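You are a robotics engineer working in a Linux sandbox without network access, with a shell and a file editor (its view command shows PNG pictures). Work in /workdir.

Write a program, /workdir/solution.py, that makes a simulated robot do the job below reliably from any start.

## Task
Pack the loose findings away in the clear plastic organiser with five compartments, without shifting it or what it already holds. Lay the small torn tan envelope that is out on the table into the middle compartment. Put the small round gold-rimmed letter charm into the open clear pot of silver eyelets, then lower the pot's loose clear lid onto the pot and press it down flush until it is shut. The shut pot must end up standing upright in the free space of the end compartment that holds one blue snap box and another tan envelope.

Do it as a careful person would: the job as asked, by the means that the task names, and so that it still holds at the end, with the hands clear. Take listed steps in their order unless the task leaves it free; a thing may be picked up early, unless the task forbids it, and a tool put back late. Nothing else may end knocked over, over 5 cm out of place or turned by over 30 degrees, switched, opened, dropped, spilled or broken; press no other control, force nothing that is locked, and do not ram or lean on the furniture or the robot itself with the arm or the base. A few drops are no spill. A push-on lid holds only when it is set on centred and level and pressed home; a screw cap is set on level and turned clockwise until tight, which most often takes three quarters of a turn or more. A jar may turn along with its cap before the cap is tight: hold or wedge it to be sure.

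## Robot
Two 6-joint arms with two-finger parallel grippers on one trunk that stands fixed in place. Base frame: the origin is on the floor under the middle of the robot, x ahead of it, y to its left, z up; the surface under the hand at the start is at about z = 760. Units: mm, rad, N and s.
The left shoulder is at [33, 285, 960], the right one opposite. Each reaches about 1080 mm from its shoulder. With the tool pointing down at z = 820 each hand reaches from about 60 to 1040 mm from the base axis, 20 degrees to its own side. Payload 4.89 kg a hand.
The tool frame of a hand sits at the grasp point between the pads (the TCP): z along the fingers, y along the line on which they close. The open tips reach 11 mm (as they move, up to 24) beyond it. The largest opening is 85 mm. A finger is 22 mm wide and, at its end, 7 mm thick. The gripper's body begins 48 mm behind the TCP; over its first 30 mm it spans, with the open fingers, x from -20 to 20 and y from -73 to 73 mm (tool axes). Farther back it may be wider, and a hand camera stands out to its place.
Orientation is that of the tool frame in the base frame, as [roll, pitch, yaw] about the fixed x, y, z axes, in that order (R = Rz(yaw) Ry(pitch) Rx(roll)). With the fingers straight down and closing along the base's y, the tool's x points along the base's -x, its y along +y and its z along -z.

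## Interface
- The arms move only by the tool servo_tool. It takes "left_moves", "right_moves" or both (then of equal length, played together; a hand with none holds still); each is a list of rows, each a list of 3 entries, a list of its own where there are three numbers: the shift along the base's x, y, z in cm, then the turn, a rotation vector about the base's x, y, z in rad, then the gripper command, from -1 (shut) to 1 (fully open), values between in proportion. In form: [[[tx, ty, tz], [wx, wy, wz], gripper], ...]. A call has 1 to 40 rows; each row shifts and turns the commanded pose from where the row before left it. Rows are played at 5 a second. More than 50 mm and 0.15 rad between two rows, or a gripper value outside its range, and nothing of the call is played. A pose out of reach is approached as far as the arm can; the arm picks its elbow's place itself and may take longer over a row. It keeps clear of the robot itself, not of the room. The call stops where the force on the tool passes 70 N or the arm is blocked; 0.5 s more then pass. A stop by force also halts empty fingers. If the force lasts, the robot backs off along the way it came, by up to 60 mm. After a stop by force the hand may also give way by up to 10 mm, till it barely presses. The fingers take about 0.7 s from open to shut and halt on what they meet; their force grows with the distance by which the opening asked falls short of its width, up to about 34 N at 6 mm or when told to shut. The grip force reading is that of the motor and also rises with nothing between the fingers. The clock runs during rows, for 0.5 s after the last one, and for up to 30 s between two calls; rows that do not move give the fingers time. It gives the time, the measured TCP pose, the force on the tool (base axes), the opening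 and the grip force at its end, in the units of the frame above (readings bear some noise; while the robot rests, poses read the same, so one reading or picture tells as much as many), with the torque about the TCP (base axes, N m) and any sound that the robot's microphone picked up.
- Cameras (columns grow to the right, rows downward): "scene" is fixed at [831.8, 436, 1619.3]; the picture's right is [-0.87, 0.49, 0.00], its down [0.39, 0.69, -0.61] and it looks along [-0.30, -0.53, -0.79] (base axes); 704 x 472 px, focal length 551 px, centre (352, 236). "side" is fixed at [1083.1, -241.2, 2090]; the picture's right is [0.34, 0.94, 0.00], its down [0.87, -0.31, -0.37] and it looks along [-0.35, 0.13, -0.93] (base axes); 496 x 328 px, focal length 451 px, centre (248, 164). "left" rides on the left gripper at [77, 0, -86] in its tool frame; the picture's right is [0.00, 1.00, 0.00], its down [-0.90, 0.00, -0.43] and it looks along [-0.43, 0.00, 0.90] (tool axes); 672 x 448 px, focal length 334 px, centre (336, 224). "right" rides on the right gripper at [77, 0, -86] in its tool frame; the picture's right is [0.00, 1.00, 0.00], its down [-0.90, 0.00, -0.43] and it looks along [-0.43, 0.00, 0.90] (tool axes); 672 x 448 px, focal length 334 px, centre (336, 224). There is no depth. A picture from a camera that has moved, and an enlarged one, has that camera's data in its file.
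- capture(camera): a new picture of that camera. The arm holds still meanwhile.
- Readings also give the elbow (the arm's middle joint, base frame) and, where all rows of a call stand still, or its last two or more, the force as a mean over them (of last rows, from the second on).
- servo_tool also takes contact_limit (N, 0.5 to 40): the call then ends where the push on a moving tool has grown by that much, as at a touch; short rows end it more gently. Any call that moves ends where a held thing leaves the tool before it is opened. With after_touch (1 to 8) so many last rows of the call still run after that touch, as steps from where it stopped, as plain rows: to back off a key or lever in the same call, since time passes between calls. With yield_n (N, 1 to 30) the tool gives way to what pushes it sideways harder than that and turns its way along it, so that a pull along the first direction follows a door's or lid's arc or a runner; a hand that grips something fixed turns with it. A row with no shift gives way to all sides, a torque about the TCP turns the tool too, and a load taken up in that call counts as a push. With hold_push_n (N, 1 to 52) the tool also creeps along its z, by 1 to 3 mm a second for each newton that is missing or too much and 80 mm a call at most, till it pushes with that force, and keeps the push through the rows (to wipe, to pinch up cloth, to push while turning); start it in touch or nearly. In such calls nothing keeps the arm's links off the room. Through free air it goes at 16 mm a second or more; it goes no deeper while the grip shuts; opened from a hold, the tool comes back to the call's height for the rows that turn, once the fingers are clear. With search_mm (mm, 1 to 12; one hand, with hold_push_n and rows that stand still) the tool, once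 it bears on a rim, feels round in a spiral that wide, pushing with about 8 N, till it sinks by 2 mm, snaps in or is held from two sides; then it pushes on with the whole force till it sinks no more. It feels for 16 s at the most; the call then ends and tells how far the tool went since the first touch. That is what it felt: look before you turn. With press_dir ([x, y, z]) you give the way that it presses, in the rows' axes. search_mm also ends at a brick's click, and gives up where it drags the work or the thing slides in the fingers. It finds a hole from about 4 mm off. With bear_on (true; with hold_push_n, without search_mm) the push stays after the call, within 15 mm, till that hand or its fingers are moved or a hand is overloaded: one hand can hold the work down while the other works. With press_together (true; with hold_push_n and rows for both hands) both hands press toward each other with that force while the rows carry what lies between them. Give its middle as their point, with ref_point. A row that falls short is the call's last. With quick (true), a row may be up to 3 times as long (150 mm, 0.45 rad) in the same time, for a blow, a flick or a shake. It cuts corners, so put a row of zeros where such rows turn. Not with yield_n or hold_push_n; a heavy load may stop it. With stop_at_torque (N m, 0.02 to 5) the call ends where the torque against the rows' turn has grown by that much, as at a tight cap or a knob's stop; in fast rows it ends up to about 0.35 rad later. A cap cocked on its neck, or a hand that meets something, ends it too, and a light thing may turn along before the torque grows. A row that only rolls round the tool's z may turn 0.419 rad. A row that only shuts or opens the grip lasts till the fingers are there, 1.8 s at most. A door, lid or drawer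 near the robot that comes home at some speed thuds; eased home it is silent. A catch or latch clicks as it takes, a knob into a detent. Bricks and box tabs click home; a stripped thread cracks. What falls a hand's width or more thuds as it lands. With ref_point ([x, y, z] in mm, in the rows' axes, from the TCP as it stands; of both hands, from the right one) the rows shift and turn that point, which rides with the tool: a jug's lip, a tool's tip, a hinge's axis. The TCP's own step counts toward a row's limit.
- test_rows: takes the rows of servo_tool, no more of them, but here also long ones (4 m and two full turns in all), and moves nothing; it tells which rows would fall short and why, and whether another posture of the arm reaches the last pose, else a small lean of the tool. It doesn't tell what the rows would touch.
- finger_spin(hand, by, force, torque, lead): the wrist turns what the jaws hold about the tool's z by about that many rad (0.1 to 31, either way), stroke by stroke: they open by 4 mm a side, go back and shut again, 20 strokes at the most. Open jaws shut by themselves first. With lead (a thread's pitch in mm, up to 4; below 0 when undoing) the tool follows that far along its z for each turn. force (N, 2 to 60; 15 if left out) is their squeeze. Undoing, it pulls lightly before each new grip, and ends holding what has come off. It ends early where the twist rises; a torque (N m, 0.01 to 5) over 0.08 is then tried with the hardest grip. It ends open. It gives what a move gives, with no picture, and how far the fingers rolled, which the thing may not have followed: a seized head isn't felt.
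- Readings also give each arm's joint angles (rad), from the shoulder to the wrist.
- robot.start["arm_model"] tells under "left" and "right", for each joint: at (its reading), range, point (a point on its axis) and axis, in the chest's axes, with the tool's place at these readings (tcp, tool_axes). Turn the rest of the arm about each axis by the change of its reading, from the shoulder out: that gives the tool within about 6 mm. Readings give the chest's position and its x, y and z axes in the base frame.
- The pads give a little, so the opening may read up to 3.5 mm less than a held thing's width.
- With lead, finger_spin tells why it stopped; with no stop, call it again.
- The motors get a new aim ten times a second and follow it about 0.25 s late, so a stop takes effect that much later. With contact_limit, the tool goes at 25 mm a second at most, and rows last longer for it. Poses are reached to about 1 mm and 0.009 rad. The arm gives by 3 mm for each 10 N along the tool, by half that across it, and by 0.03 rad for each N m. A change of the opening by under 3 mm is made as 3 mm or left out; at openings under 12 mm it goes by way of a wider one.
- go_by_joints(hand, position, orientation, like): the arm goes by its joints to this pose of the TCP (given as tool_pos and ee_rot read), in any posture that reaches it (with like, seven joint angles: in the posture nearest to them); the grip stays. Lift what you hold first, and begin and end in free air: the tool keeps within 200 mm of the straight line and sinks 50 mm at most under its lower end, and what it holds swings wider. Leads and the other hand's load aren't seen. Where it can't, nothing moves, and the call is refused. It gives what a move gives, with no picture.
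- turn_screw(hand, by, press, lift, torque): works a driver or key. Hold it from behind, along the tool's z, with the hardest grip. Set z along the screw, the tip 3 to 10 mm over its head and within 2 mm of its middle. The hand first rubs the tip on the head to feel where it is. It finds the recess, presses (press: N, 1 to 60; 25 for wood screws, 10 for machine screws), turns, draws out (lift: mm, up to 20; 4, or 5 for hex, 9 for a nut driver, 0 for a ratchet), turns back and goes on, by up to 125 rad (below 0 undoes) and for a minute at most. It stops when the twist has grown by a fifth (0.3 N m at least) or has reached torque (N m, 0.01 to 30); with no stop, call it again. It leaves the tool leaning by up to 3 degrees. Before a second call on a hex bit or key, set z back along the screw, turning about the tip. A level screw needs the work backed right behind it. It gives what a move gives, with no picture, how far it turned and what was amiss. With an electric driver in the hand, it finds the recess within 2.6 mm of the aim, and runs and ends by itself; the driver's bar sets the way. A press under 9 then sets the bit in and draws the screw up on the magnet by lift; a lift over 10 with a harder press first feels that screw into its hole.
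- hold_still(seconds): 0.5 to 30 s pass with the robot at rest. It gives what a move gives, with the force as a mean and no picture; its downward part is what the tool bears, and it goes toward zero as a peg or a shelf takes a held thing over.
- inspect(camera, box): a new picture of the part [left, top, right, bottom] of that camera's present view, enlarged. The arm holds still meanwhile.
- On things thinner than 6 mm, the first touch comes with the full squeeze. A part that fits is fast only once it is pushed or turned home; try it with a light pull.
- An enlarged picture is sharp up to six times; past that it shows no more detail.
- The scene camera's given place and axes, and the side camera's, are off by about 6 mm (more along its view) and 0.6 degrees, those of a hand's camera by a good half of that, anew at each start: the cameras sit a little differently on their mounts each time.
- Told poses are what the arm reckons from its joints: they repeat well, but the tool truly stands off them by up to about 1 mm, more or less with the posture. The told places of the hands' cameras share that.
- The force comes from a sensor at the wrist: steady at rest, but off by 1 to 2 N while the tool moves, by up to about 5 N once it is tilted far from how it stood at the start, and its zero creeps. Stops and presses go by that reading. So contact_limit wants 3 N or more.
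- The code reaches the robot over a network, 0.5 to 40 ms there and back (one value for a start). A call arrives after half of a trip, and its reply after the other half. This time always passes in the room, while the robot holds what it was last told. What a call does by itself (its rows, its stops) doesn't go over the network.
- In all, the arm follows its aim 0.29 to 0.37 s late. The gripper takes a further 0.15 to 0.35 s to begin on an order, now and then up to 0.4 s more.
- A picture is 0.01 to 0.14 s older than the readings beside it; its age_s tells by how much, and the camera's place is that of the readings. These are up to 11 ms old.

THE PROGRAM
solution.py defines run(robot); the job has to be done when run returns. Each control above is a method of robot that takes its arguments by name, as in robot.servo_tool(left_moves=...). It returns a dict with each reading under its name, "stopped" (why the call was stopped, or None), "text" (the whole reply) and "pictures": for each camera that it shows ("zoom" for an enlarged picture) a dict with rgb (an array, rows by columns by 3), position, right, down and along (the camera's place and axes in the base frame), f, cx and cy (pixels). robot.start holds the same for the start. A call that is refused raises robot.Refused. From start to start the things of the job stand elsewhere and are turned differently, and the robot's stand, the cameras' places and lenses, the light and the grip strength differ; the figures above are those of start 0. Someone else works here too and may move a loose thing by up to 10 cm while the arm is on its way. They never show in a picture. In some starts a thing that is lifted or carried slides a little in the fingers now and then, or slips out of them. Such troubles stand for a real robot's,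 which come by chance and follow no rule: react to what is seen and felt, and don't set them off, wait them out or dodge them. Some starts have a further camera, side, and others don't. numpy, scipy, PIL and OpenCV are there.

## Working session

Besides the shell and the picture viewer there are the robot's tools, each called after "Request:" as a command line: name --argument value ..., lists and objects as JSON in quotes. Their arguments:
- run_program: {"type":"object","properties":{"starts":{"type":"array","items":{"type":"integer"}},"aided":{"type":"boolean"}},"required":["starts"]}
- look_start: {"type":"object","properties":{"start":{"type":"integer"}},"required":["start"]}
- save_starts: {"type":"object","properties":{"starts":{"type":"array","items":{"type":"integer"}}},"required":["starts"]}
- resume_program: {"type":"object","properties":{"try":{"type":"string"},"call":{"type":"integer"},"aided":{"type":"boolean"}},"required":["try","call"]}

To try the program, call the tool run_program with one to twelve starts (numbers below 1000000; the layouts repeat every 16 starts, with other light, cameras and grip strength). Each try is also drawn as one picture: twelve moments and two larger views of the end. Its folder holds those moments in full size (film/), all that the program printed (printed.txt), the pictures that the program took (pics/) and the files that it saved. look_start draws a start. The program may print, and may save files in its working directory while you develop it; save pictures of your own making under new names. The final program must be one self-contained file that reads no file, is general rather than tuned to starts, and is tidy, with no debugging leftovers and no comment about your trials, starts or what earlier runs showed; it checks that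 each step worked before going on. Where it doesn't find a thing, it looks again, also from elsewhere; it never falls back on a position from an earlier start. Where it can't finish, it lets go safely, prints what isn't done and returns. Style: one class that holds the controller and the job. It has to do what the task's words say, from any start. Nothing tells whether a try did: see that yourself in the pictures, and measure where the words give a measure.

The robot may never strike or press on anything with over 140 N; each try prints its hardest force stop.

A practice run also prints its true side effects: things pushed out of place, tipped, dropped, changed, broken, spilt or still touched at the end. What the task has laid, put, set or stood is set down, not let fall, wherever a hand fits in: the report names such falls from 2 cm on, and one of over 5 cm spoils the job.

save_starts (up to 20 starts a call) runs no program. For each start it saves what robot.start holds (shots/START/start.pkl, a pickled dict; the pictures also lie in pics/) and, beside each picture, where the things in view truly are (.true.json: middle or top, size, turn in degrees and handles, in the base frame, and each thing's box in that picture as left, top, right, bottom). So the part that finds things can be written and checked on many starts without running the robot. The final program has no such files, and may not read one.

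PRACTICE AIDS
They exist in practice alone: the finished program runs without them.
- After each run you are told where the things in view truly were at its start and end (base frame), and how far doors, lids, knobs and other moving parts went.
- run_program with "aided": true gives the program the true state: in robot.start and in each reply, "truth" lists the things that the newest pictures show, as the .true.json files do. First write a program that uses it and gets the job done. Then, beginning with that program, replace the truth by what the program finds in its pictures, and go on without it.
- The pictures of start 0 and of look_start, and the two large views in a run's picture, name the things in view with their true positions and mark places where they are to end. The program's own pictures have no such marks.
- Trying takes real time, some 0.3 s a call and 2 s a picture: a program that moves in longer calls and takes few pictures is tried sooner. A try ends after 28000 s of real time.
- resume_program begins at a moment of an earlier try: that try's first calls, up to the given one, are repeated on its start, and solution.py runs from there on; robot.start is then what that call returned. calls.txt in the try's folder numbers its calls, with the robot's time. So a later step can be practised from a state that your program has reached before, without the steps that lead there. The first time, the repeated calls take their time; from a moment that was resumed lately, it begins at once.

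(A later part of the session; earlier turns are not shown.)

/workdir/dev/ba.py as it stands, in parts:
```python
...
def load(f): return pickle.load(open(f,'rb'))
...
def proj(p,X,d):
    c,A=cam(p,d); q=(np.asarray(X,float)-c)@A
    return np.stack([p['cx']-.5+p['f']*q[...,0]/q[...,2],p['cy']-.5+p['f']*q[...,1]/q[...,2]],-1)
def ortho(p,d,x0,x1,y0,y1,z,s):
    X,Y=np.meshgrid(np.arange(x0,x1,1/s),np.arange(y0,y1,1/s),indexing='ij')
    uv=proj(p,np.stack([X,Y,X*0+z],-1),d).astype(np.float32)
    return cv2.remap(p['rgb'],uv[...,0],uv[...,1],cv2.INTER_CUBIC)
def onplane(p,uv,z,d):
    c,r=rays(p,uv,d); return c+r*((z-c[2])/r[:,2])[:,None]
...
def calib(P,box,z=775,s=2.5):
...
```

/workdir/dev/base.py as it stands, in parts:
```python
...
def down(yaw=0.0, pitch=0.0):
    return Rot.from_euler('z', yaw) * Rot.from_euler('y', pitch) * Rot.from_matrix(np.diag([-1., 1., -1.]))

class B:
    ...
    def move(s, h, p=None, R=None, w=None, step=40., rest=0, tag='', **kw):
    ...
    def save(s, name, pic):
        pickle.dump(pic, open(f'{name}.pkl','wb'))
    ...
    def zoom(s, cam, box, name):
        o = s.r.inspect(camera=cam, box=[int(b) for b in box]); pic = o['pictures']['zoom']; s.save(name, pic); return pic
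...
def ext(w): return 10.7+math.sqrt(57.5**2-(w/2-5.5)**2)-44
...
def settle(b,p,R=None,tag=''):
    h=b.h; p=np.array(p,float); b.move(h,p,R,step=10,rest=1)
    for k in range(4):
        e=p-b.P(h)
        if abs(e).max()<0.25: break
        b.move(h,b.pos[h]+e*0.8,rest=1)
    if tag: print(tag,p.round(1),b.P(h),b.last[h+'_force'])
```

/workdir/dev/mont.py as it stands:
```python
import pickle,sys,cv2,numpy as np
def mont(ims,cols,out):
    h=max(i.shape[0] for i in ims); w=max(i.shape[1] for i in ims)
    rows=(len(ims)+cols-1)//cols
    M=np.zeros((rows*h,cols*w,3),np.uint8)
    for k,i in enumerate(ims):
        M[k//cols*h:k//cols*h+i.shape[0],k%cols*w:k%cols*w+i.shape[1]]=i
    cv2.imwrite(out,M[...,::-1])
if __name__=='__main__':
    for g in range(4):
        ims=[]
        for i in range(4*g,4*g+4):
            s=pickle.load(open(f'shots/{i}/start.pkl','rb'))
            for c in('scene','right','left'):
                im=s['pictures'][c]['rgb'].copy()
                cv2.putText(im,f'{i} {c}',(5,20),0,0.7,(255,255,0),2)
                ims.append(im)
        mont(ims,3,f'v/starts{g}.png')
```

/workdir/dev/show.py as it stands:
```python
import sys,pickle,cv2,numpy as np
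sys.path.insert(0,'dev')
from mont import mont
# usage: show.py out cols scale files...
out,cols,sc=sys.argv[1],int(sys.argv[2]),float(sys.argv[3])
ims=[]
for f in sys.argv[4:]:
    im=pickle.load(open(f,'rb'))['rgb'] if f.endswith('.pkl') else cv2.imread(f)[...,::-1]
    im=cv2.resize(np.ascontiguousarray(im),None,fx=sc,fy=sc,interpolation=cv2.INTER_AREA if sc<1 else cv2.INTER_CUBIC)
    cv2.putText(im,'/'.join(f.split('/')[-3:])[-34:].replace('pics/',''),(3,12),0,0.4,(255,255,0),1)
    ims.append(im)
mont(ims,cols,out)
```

View /workdir/v/a.png

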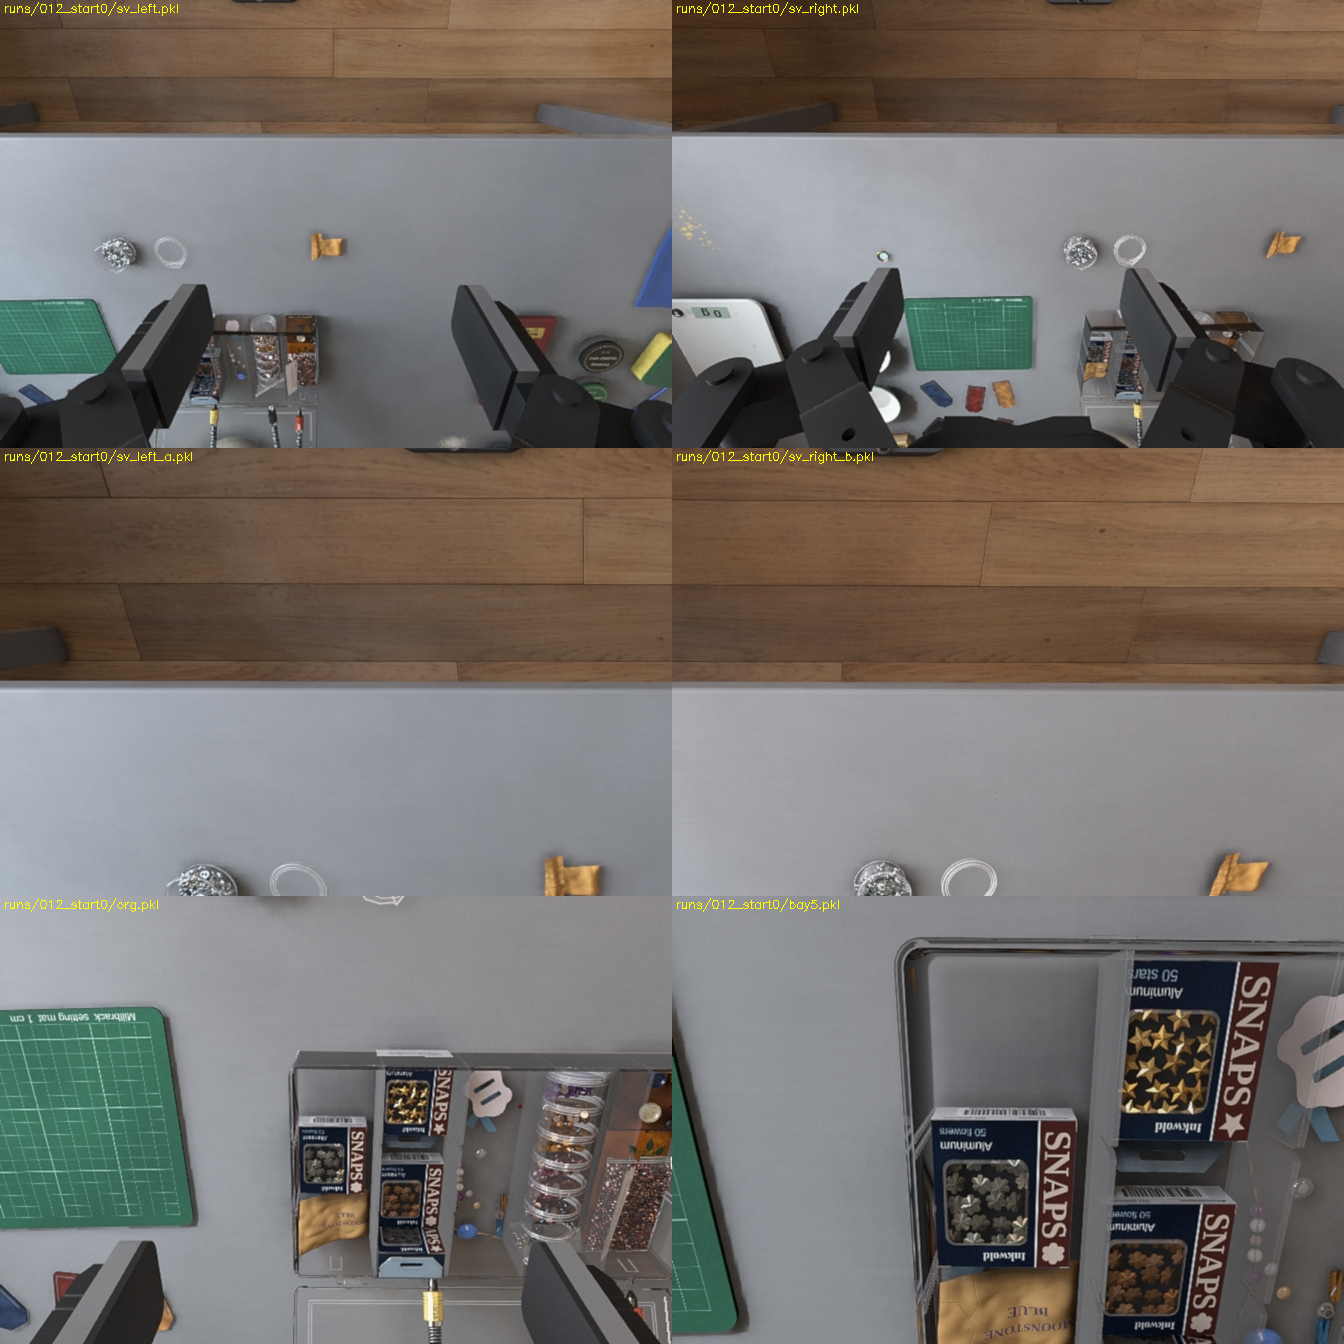

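View /workdir/v/b.png

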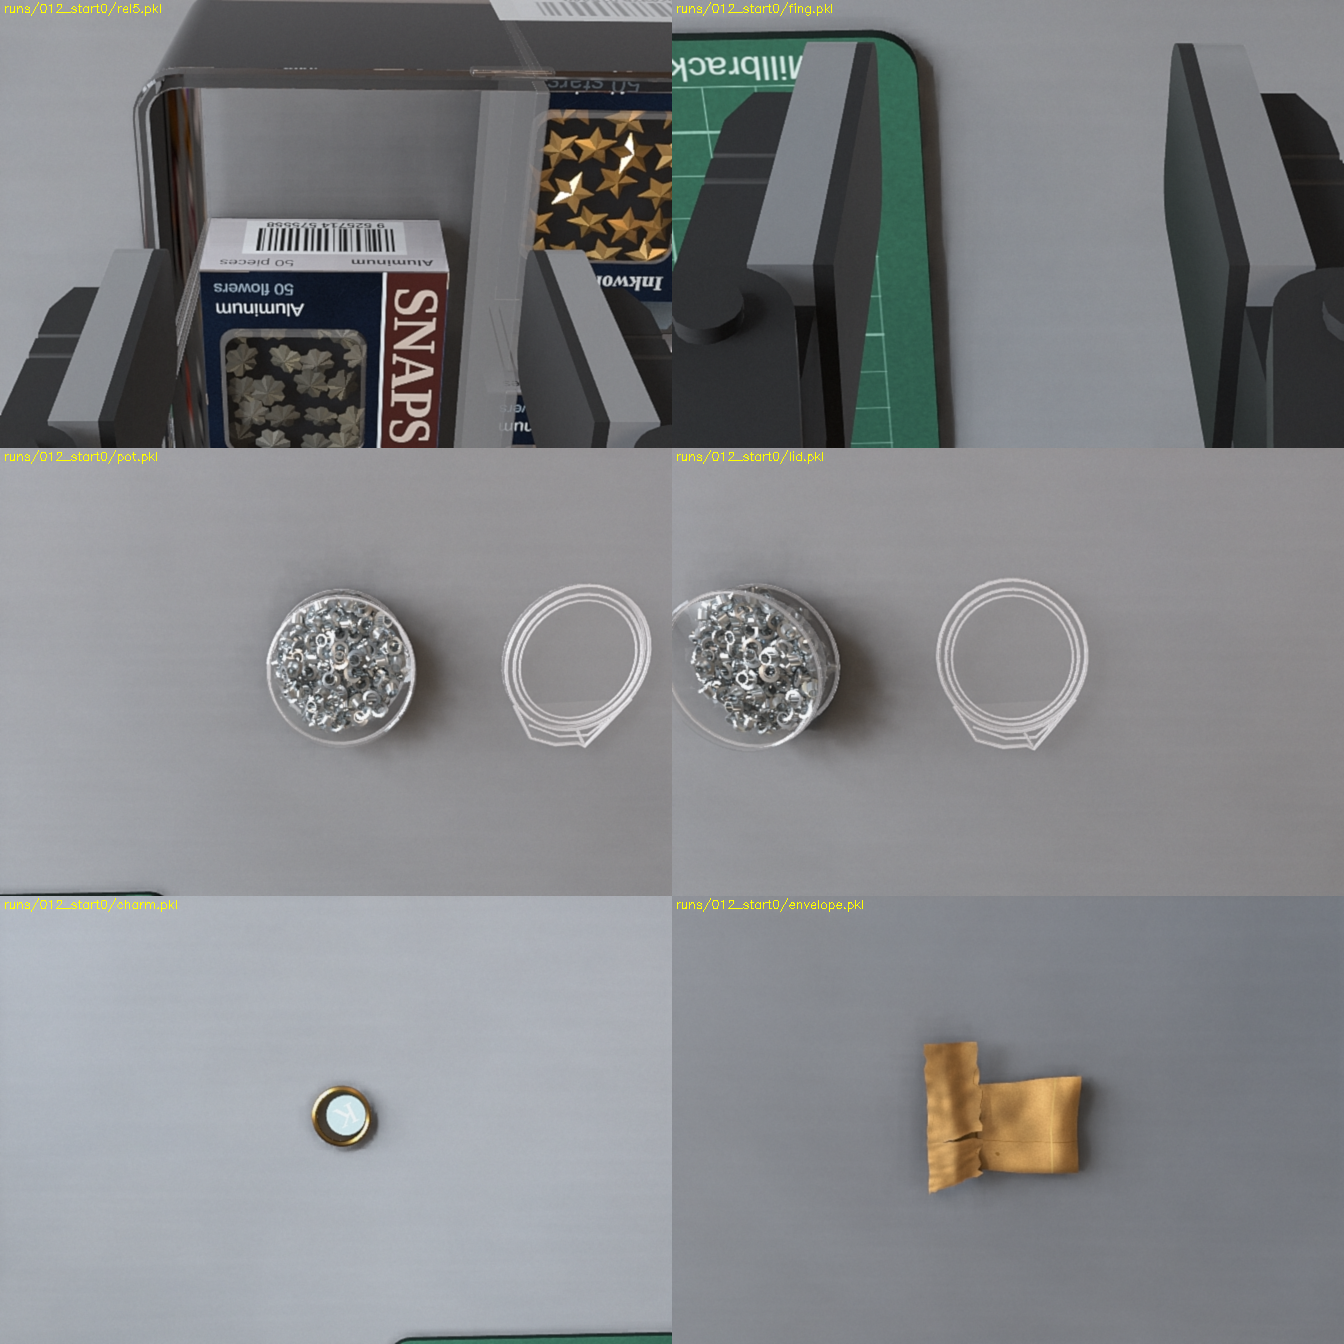

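```bash
cd /workdir; cat > dev/t1.py <<'E'
import sys,time; sys.path.insert(0,'dev')
from ba import *
import json
np.set_printoptions(suppress=True,linewidth=200)
p=load('runs/012_start0/cal1.pkl'); print({k:(v if k!='rgb' else v.shape) for k,v in p.items()})
for s in (0,1,2,3,9,10,11,12):
    R=f'runs/012_start{s}/'; T=json.load(open(R+'T.json')); O=T['organiser fifth bay']['top']
    P=[load(R+n+'.pkl') for n in 'cal0 cal1 cal2 cal3 cal4 bay5 org'.split()]
    t=time.time(); d=calib(P,(O[0]-90,O[0]+80,O[1]-140,O[1]+130),z=783,s=3); print(s,time.time()-t)
    np.save(R+'d.npy',d)
E
python3 dev/t1.py | cut -c1-600; R=runs/012_start1; python3 dev/show.py v/a.png 3 0.66 $R/cal?.pkl $R/bay5.pkl $R/bay3a.pkl $R/bay3b.pkl $R/org.pkl
```

```text
{'position': array([ 783.2, -122.6,  985.1]), 'right': array([-0.9629,  0.2696,  0.0023]), 'down': array([0.2442, 0.8683, 0.4318]), 'along': array([ 0.1144,  0.4163, -0.902 ]), 'f': 667.8, 'cx': 336.0, 'cy': 268.0, 'age_s': 0.112, 'rgb': (448, 672, 3)}
[(0, 1, 173), (0, 2, 129), (0, 3, 211), (0, 4, 267), (0, 5, 401), (0, 6, 231), (1, 2, 118), (1, 3, 108), (1, 4, 266), (1, 5, 221), (1, 6, 56), (2, 3, 86), (2, 4, 87), (2, 5, 181), (2, 6, 56), (3, 4, 82), (3, 5, 70), (3, 6, 71), (4, 5, 245), (4, 6, 125), (5, 6, 116)] 0.18540009647014827 [ -1.8871  20.8881 -46.5971   0.0008   0.0021  -0.0006]
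0 1.951371669769287
[(0, 1, 131), (0, 2, 128), (0, 3, 187), (0, 4, 236), (0, 5, 327), (0, 6, 177), (1, 2, 125), (1, 3, 109), (1, 4, 235), (1, 5, 198), (1, 6, 66), (2, 3, 58), (2, 4, 73), (2, 5, 133), (2, 6, 36), (3, 4, 57), (3, 5, 51), (3, 6, 42), (4, 5, 222), (4, 6, 103), (5, 6, 108)] 0.14484700906429201 [-3.2336  6.6012 -8.3751  0.0016  0.0029 -0.0034]
1 1.7755887508392334
[(0, 1, 126), (0, 2, 89), (0, 3, 184), (0, 4, 240), (0, 5, 311), (0, 6, 206), (1, 2, 121), (1, 3, 83), (1, 4, 202), (1, 5, 156), (1, 6, 62), (2, 3, 64), (2, 4, 75), (2, 5, 161), (2, 6, 51), (3, 4, 65), (3, 5, 46), (3, 6, 40), (4, 5, 177), (4, 6, 118), (5, 6, 111)] 0.1487563866774091 [ 1.3413 -5.1672 -0.2107 -0.012   0.0025 -0.0059]
2 1.5815882682800293
[(0, 1, 150), (0, 2, 120), (0, 3, 195), (0, 4, 244), (0, 5, 350), (0, 6, 211), (1, 2, 164), (1, 3, 121), (1, 4, 270), (1, 5, 221), (1, 6, 71), (2, 3, 93), (2, 4, 97), (2, 5, 172), (2, 6, 49), (3, 4, 77), (3, 5, 56), (3, 6, 63), (4, 5, 244), (4, 6, 129), (5, 6, 131)] 0.15527991301283434 [   1.3052   49.7374 -103.8146    0.0058    0.0023   -0.0067]
3 1.8993914127349854
[(0, 1, 119), (0, 2, 107), (0, 3, 168), (0, 4, 224), (0, 5, 321), (0, 6, 144), (1, 2, 113), (1, 3, 89), (1, 4, 221), (1, 5, 193), (1, 6, 47), (2, 3, 69), (2, 4, 60), (2, 5, 166), (2, 6, 26), (3, 4, 60), (3, 5, 38), (3, 6, 34), (4, 5, 179), (4, 6, 109), (5, 6, 89)] 0.1639466645568303 [  0.2918   6.7276 -18.9292  -0.0026  -0.0003   0.0051]
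9 1.4277026653289795
[(0, 1, 115), (0, 2, 118), (0, 3, 174), (0, 4, 241), (0, 5, 339), (0, 6, 211), (1, 2, 109), (1, 3, 105), (1, 4, 188), (1, 5, 205), (1, 6, 59), (2, 3, 69), (2, 4, 87), (2, 5, 148), (2, 6, 36), (3, 4, 74), (3, 5, 53), (3, 6, 40), (4, 5, 219), (4, 6, 128), (5, 6, 109)] 0.1068737385834519 [-0.9058 -0.2848 -3.8956  0.0023 -0.0003  0.0001]
10 1.894989013671875
[(0, 1, 128), (0, 2, 136), (0, 3, 138), (0, 4, 223), (0, 5, 279), (0, 6, 179), (1, 2, 132), (1, 3, 111), (1, 4, 214), (1, 5, 191), (1, 6, 61), (2, 3, 80), (2, 4, 92), (2, 5, 110), (2, 6, 39), (3, 4, 59), (3, 5, 58), (3, 6, 47), (4, 5, 186), (4, 6, 101), (5, 6, 117)] 0.12383999648793899 [ -3.5683   9.6967 -18.3322   0.0005   0.0029  -0.0057]
11 2.1125705242156982
[(0, 1, 128), (0, 2, 112), (0, 3, 170), (0, 4, 209), (0, 5, 285), (0, 6, 159), (1, 2, 121), (1, 3, 72), (1, 4, 203), (1, 5, 185), (1, 6, 42), (2, 3, 84), (2, 4, 82), (2, 5, 148), (2, 6, 33), (3, 4, 65), (3, 5, 46), (3, 6, 41), (4, 5, 169), (4, 6, 90), (5, 6, 100)] 0.22043107792447486 [ -1.2579 -14.9271  28.5811  -0.0027   0.0041  -0.0024]
12 1.872201919555664
```

View /workdir/v/a.png

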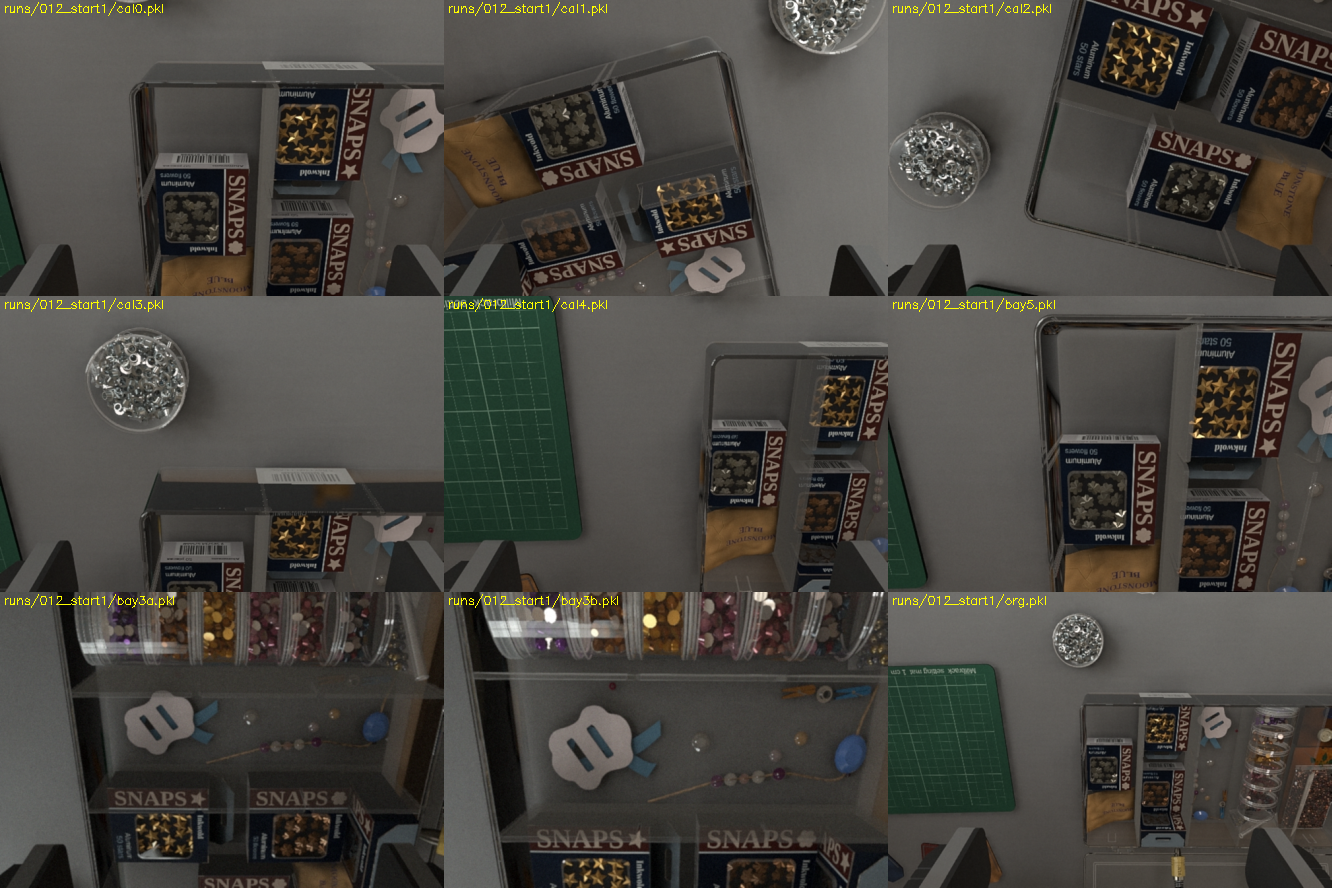

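```bash
cd /workdir; cat > dev/ba2.py <<'E'
import sys,time,json; sys.path.insert(0,'dev')
from ba import *
np.set_printoptions(suppress=True,linewidth=200)
def norm(o):
    g=cv2.cvtColor(o,cv2.COLOR_RGB2GRAY).astype(np.float32)
    return np.clip(g*200/np.percentile(g,98),0,255).astype(np.uint8)
def matches(P,box,z,s):
    sift=cv2.SIFT_create(contrastThreshold=0.03); F=[]; d0=np.zeros(6)
    for p in P:
        o=ortho(p,d0,*box,z,s); k,de=sift.detectAndCompute(norm(o),None)
        pt=np.array([q.pt for q in k])-0.25; W=np.c_[box[0]+pt[:,1]/s,box[2]+pt[:,0]/s,np.full(len(pt),z)]
        F.append((proj(p,W,d0),de,W))
    M=[]
    for i,j in itertools.combinations(range(len(P)),2):
        m=[a for a,b in cv2.BFMatcher().knnMatch(F[i][1],F[j][1],k=2) if a.distance<0.75*b.distance and np.linalg.norm(F[i][2][a.queryIdx]-F[j][2][a.trainIdx])<16]
        if m: M.append((i,j,F[i][0][[a.queryIdx for a in m]],F[j][0][[a.trainIdx for a in m]]))
    return M
def calib2(P,M,z):
    def gaps(d):
        return np.concatenate([(onplane(P[i],a,z,d)-onplane(P[j],b,z,d))[:,:2] for i,j,a,b in M])
    d=np.zeros(6)
    for sc in (3,1,.4,.25,.25):
        w=1/np.sqrt(1+(gaps(d)**2).sum(1)/sc**2)
        d=least_squares(lambda d:np.r_[(gaps(d)*w[:,None]).ravel(),d[:3]/3*.5,d[3:]/.006*.5],d,x_scale=[1,1,1,.003,.003,.003]).x
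    g=gaps(d); 
    return d,np.median(np.hypot(*g.T)),len(g)
if __name__=='__main__':
  for s in (0,1,2,3,9,10,11,12):
    R=f'runs/012_start{s}/'; T=json.load(open(R+'T.json')); O=T['organiser fifth bay']['top']
    P=[load(R+n+'.pkl') for n in 'cal0 cal1 cal2 cal3 cal4 bay5'.split()]
    t=time.time(); M=matches(P,(O[0]-34,O[0]+30,O[1]-32,O[1]+27),783.4,5)
    d,r,n=calib2(P,M,783.4); print(s,d.round(4),round(r,3),n,round(time.time()-t,1))
    print('    ',[(i,j,len(a),np.median((onplane(P[i],a,783.4,d)-onplane(P[j],b,783.4,d))[:,:2],0).round(2).tolist()) for i,j,a,b in M if i==0])
    np.save(R+'d.npy',d)
E
python3 dev/ba2.py
```

```text
0 [ -1.9427   2.7225 -10.9335  -0.0053   0.0026  -0.0026] 0.293 1850 0.5
     [(0, 1, 141, [0.03, 0.18]), (0, 2, 133, [0.1, 0.11]), (0, 3, 73, [-0.67, 0.3]), (0, 4, 164, [0.01, 0.12]), (0, 5, 218, [-0.06, 0.16])]
1 [-3.4389  2.0911  0.2486 -0.0011  0.004  -0.0048] 0.268 1918 0.5
     [(0, 1, 161, [-0.02, -0.14]), (0, 2, 133, [-0.06, -0.17]), (0, 3, 78, [-0.38, -0.19]), (0, 4, 168, [-0.15, -0.05]), (0, 5, 224, [-0.15, -0.09])]
2 [ 1.0526 -3.5623 -5.3559 -0.0151  0.0036 -0.0067] 0.272 1592 0.5
     [(0, 1, 133, [-0.22, 0.01]), (0, 2, 100, [-0.23, 0.17]), (0, 3, 58, [-0.02, -0.11]), (0, 4, 141, [-0.24, 0.16]), (0, 5, 212, [-0.07, 0.02])]
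3 [ 0.702   1.7899 -3.8171  0.0047  0.0047 -0.0058] 0.267 2050 0.5
     [(0, 1, 165, [0.17, -0.15]), (0, 2, 127, [0.12, -0.23]), (0, 3, 64, [-0.06, -0.33]), (0, 4, 168, [0.04, -0.12]), (0, 5, 244, [-0.01, -0.16])]
9 [ 0.2514 -2.9842 -0.1293 -0.0079  0.0002  0.0012] 0.332 1505 0.5
     [(0, 1, 129, [0.06, -0.18]), (0, 2, 107, [0.04, -0.25]), (0, 3, 47, [-0.58, -0.28]), (0, 4, 137, [-0.02, -0.09]), (0, 5, 183, [-0.1, -0.15])]
10 [-0.5931 -0.4046 -4.3288  0.0013 -0.0016  0.0004] 0.221 2061 0.5
     [(0, 1, 193, [0.0, -0.12]), (0, 2, 128, [-0.09, -0.11]), (0, 3, 55, [0.08, 0.07]), (0, 4, 196, [-0.1, 0.01]), (0, 5, 240, [-0.01, 0.04])]
11 [-3.4604  0.4276 -0.1616 -0.0016  0.0025 -0.0056] 0.26 2156 0.6
     [(0, 1, 172, [-0.15, -0.05]), (0, 2, 169, [-0.17, 0.11]), (0, 3, 75, [0.1, -0.0]), (0, 4, 189, [-0.18, 0.1]), (0, 5, 259, [-0.01, 0.05])]
12 [-1.5239 -2.1316 -2.1355 -0.0131  0.006  -0.0075] 0.296 1653 0.5
     [(0, 1, 126, [-0.19, -0.04]), (0, 2, 118, [-0.18, -0.03]), (0, 3, 71, [-0.75, -0.12]), (0, 4, 131, [-0.2, 0.04]), (0, 5, 190, [-0.24, 0.03])]
```

```bash
cd /workdir; cat > dev/t2.py <<'E'
import sys,time,json; sys.path.insert(0,'dev')
from ba import *
from base import ext
from mont import mont
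ims=[]
for s in (0,1,2,3,9,10,11,12):
    R=f'runs/012_start{s}/'; d=np.load(R+'d.npy'); p=load(R+'fing.pkl')
    # tool frame from told camera
    A=np.stack([p['right'],p['down'],p['along']],1); C=np.array([[0,1,0],[-.903,0,-.43],[-.43,0,.903]]).T
    T=A@np.linalg.inv(C); tcp=p['position']-T@[77,0,-86]
    q=dict(p); q['position']=np.array([77,0,-86.]); q['right'],q['down'],q['along']=C.T
    X,Y=np.meshgrid(np.arange(16,0,-.05),np.arange(-24,24,.05),indexing='ij')
    uv=proj(q,np.stack([X,Y,X*0+ext(30)],-1),d).astype(np.float32)
    o=cv2.remap(p['rgb'],uv[...,0],uv[...,1],cv2.INTER_CUBIC); o=(255*(o/255.)**.6).astype(np.uint8)
    for y in(-15,15): cv2.line(o,(int((y+24)*20),0),(int((y+24)*20),80),(255,0,0),1)
    cv2.line(o,(200,100),(760,100),(255,0,0),1); cv2.putText(o,str(s),(470,30),0,1,(255,255,0),2)
    ims.append(o[:200])
mont(ims,2,'v/a.png')
E
python3 dev/t2.py; grep -n "fing\|width" runs/012_start0/calls.txt | head -5; head -c 600 runs/012_start0/pics/$(ls runs/012_start0/pics | grep json | tail -1)
```

```text
{"position": [833.9, 73.9, 967.9], "right": [1.0, 0.0045, 0.0024], "down": [0.003, -0.9045, 0.4265], "along": [0.0041, -0.4265, -0.9045], "f": 667.8, "cx": 336.0, "cy": 448.0, "age_s": 0.107}
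```

View /workdir/v/a.png

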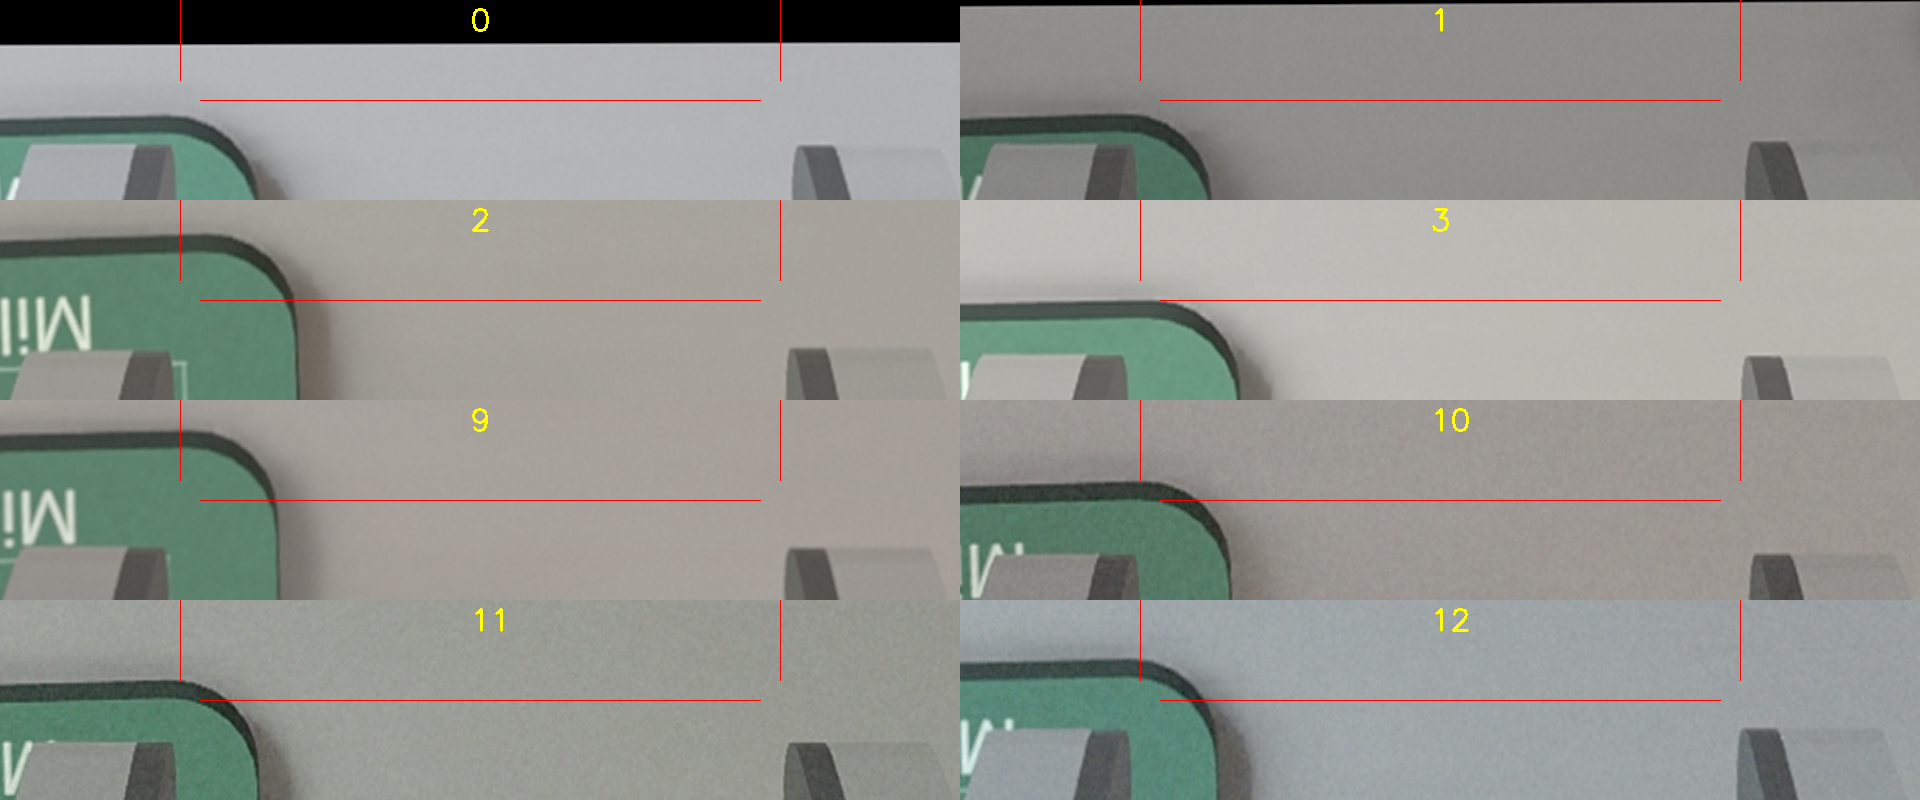

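```bash
cd /workdir; sed -n '/^def run/,$p' runs/009_start4/solution.py; tail -12 runs/009_start4/calls.txt | cut -c1-200; grep -E '##|TRUE' runs/009_start4/printed.txt | tail -20 | cut -c1-200; python3 dev/show.py v/a.png 2 1 runs/009_start4/*.pkl; ls runs/009_start4
```

```text
def run(robot):
    b = X(robot); h='right'
    pot=np.array([529,-339.])
    b.pinch(pot+[2.5,0],1.571,64,53,51,783,'x'); c=b.P(h)[:2]+[24-b.last['right_width']/2,0]; b.grip(64); b.move(h,b.pos[h]+[0,0,20])
    b.pinch(c,0,58,48,46,784,'y'); P=b.P(h); off=c[0]-P[0]; over=789-(P[2]-ext(48)); print('## off',off,'over',over)
    b.move(h,[*c,870]); t=np.array([748-52.6-off,-9.7])
    b.move(h,[*t,870]); settle(b,[*t,868]); 
    print('## hover')
    b.move(h,[*t,818+ext(48)],step=3,contact_limit=3,tag='##d'); b.z('above')
    settle(b,[*t,813.6+ext(48)],tag='##above'); b.z('down')
    b.grip(54,'##open'); b.z('rel'); b.move(h,b.pos[h]+[0,0,50],rest=1); b.truth('eyelet pot','pewter','fifth','letter'); b.zoom(h,[224,130,448,280],'end')
79 114.6 s inspect
80 115.6 s servo_tool
81 116.7 s servo_tool
82 117.7 s servo_tool
83 118.8 s servo_tool
84 119.8 s servo_tool
85 119.8 s inspect
86 121.7 s servo_tool
87 121.7 s inspect
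88 123.0 s servo_tool
89 123.0 s capture
90 123.0 s inspect
##x [531.7, -339.6, 803.8] F [0.0, 0.1, 0.5] w 53.7 17.9 
##y [529.5, -340.4, 804.9] F [0.1, 0.1, 0.5] w 47.9 17.6 
## off -0.6499999999999773 over 5.2426303552648506
## hover
##d [696.0, -10.4, 838.2] F [-0.1, -0.1, 0.2] w 47.9 17.0 
##above [696.   -9.7 834.7] [696.1 -10.2 834.3] [-0.5, -0.2, 0.0]
##open [695.9, -9.6, 835.0] F [0.0, -0.1, 0.0] w 54.1 0.1 
   TRUE letter charm [697.0, -12.0, 777.0] 46.0 10 [773.0, 780.0]
   TRUE eyelet pot [697.0, -9.0, 775.0] 43.0 0 [762.0, 789.0]
   TRUE organiser fifth bay [748.0, -9.0, 762.0] -90.0 None None
   TRUE eyelet pot lid [699.0, -9.0, 788.0] -93.0 0 [786.0, 791.0]
   TRUE pewter flower snap box [757.0, -12.0, 773.0] -90.0 0 [762.0, 783.0]
above.pkl
calls.txt
down.pkl
end.pkl
film
film.png
pics
printed.txt
rel.pkl
solution.py
```

View /workdir/v/a.png

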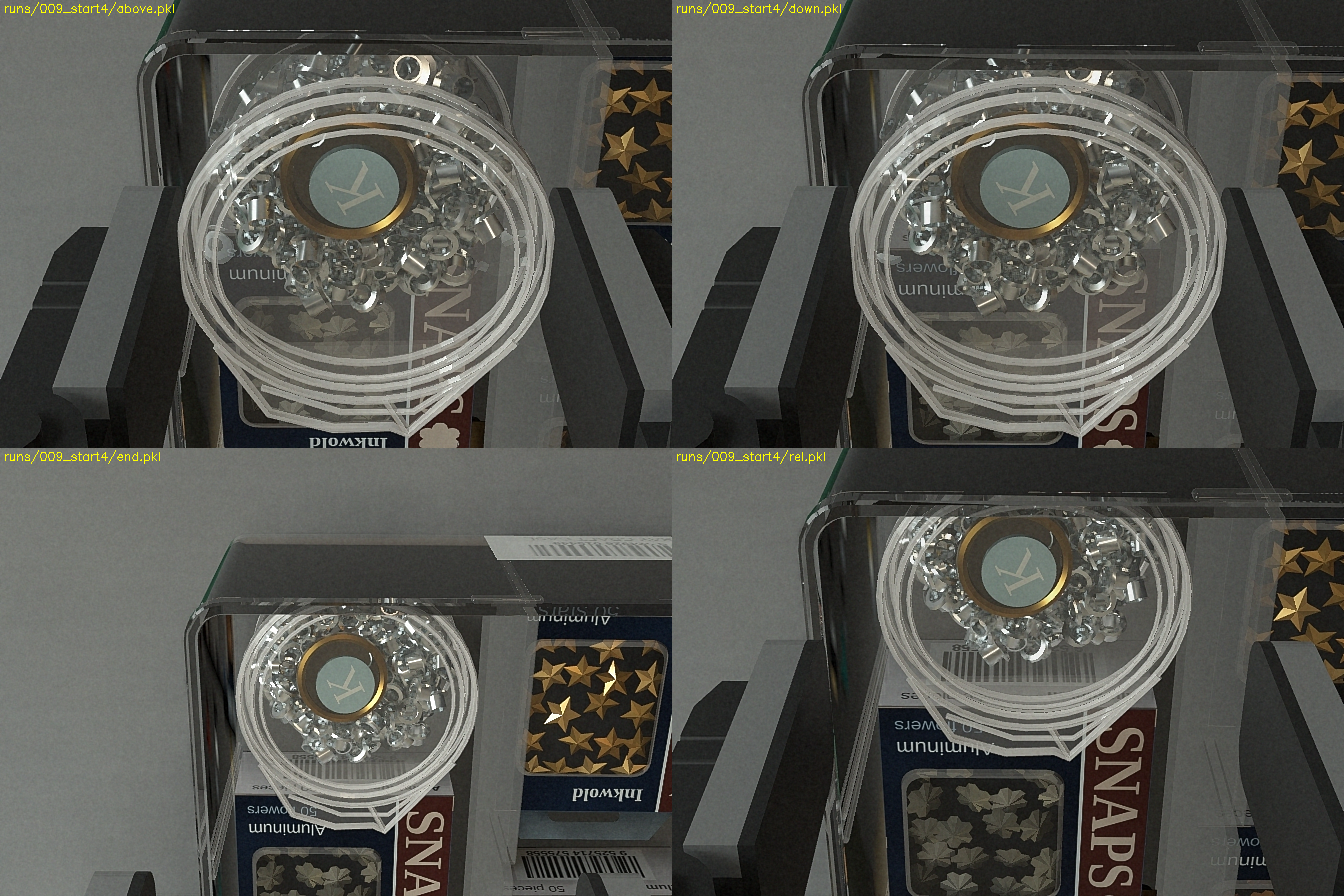

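```bash
cd /workdir; cat > dev/x9.py <<'E'
def run(robot):
    b = X(robot); h='right'
    dx,dy,pitch=PARAM
    b.g[h]=46/42.5-1
    p=b.P(h); p[2]=834.6
    b.move(h,p+[dx,dy,1.5],down(0,pitch),rest=1)
    settle(b,p+[dx,dy,0],down(0,pitch),tag='##above')
    b.move(h,w=54,rest=3); b.move(h,b.pos[h]+[0,0,50],rest=1); b.zoom(h,[224,130,448,280],'end')
E
cat > dev/mk.sh <<'E'
#!/bin/bash
cd /workdir; (cat dev/base.py; echo "PARAM=$2"; cat dev/$1) > solution.py
E
chmod +x dev/mk.sh; dev/mk.sh x9.py "(-1.5,0,0)"
```

```text
(no output)
```

Request:
resume_program --try "009_start4" --call 85

```text
start 4: the program ran to its end; ended at 128 s after 9 calls; force stops 0; side effects: eyelet pot was dropped, not set down; picture: runs/013_start4/film.png
truly, at the start (base frame, mm): torn envelope middle [543.0, 198.0, 765.0], turned -150.0 degrees; organiser third bay top [748.0, 99.0, 762.0], turned -90.0 degrees; letter charm middle [610.0, -116.0, 761.0], turned 41.0 degrees; eyelet pot middle [535.0, -336.0, 773.0], turned 47.0 degrees; organiser fifth bay top [748.0, -9.0, 762.0], turned -90.0 degrees; black eyelet middle [734.0, -434.0, 770.0], turned -90.0 degrees; eyelet dish middle [750.0, -430.0, 772.0], turned -90.0 degrees; gem jar lid middle [679.0, 153.0, 782.0], turned -90.0 degrees; setting mat middle [730.0, -235.0, 761.0], turned -88.0 degrees; purple gem jar middle [692.0, 153.0, 782.0], turned -90.0 degrees; eyelet pot lid middle [553.0, 20.0, 762.0], turned -90.0 degrees; sorting dish middle [885.0, -430.0, 772.0], turned -90.0 degrees; topaz gem jar middle [712.0, 153.0, 782.0], turned -90.0 degrees; navy button middle [687.0, 211.0, 774.0], turned -70.0 degrees; brass button middle [686.0, 225.0, 774.0], turned -70.0 degrees; amber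 gem jar middle [732.0, 153.0, 782.0], turned -90.0 degrees
truly, at the end (base frame, mm): torn envelope middle [543.0, 198.0, 765.0], turned -150.0 degrees; organiser third bay top [748.0, 99.0, 762.0], turned -90.0 degrees; letter charm middle [525.0, -352.0, 773.0], turned 49.0 degrees; eyelet pot middle [524.0, -352.0, 773.0], turned 44.0 degrees; organiser fifth bay top [748.0, -9.0, 762.0], turned -90.0 degrees; pewter flower snap box middle [755.0, -12.0, 773.0], turned -90.0 degrees; gold star snap box middle [707.0, 45.0, 773.0], turned -91.0 degrees; bronze flower snap box middle [783.0, 45.0, 773.0], turned -90.0 degrees; moonstone envelope middle [799.0, -10.0, 777.0], turned -90.0 degrees; black star snap box middle [813.0, 45.0, 790.0], turned -90.0 degrees; ribbon slide middle [707.0, 98.0, 763.0], turned -90.0 degrees; bead organiser middle [751.0, 100.0, 787.0], turned -90.0 degrees; beaded wire middle [774.0, 99.0, 765.0], turned -90.0 degrees; yellow eyelet setter middle [865.0, 62.0, 840.0], turned -89.0 degrees; purple gem jar middle [692.0, 153.0, 782.0], turned -90.0 degrees; gem jar lid middle [679.0, 153.0, 782.0], turned -90.0 degrees
truly, parts that move: bead scale tare button slides from 0 (shut) to 2 (open) mm: -0 at the start, -0 to -0 on the way, -0 at the end
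##above [693.9  -9.2 834.6] [693.   -9.5 834.3] [-0.3, 0.3, 0.4]
```

View /workdir/runs/013_start4/film.png

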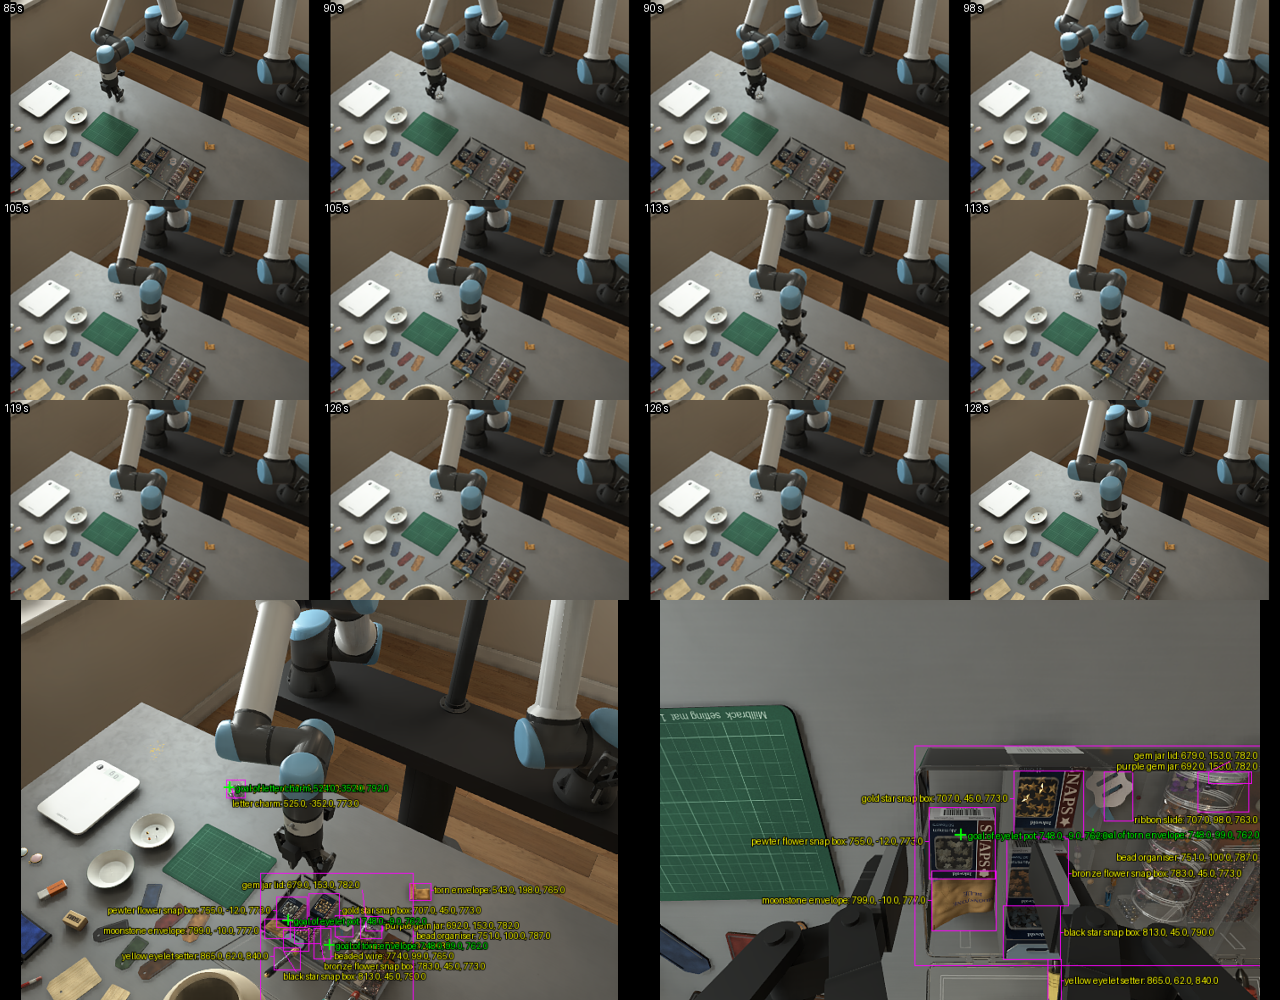

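```bash
cd /workdir; cat runs/013_start4/printed.txt | head -20; sed -n 58,95p runs/013_start4/calls.txt | tr '\n' ';'; ls runs/013_start4 runs/013_start4/pics
```

```text
##above [693.9  -9.2 834.6] [693.   -9.5 834.3] [-0.3, 0.3, 0.4]
58 81.3 s inspect;59 81.3 s capture;60 82.6 s servo_tool;61 84.6 s servo_tool;62 85.6 s servo_tool;63 88.7 s servo_tool;64 90.3 s servo_tool;65 92.2 s servo_tool;66 93.8 s servo_tool;67 94.6 s servo_tool;68 97.7 s servo_tool;69 99.3 s servo_tool;70 101.3 s servo_tool;71 102.6 s servo_tool;72 105.2 s servo_tool;73 106.3 s servo_tool;74 107.3 s servo_tool;75 108.3 s servo_tool;76 109.4 s servo_tool;77 110.4 s servo_tool;78 113.1 s servo_tool;79 113.1 s inspect;80 114.2 s servo_tool;81 115.2 s servo_tool;82 116.2 s servo_tool;83 117.3 s servo_tool;84 118.3 s servo_tool;85 118.3 s inspect;86 119.4 s servo_tool;87 120.4 s servo_tool;88 121.5 s servo_tool;89 122.5 s servo_tool;90 123.6 s servo_tool;91 124.6 s servo_tool;92 126.4 s servo_tool;93 127.7 s servo_tool;94 127.7 s inspect;runs/013_start4:
calls.txt
end.pkl
film
film.png
pics
printed.txt
solution.py

runs/013_start4/pics:
106_zoom.json
106_zoom.png
117_zoom.json
117_zoom.png
```

```bash
cd /workdir
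cat > dev/t3.py <<'E'
import sys,time,json; sys.path.insert(0,'dev')
from ba import *
from mont import mont
ims=[]
for n,key,z,h,sc in (('lid','eyelet pot lid',765,35,3.4),('pot','eyelet pot',787,35,3.4),('charm','letter charm',763,17.5,6.8),('envelope','torn envelope',765,35,3.4)):
  for s in (0,1,2,3,9,10,11,12):
    R=f'runs/012_start{s}/'; d=np.load(R+'d.npy'); p=load(R+n+'.pkl'); T=json.load(open(R+'T.json')); c=T[key]['centre']
    if n=='envelope': d=d*0
    o=ortho(p,d,c[0]-h,c[0]+h,c[1]-h,c[1]+h,z,sc); o=np.clip(o*(150/np.median(o)),0,255).astype(np.uint8)
    cv2.putText(o,f"{s} {T[key]['yaw']}",(3,12),0,.4,(255,255,0),1); ims.append(o)
mont(ims,8,'v/a.png')
E
python3 dev/t3.py
```

```text
(no output)
```

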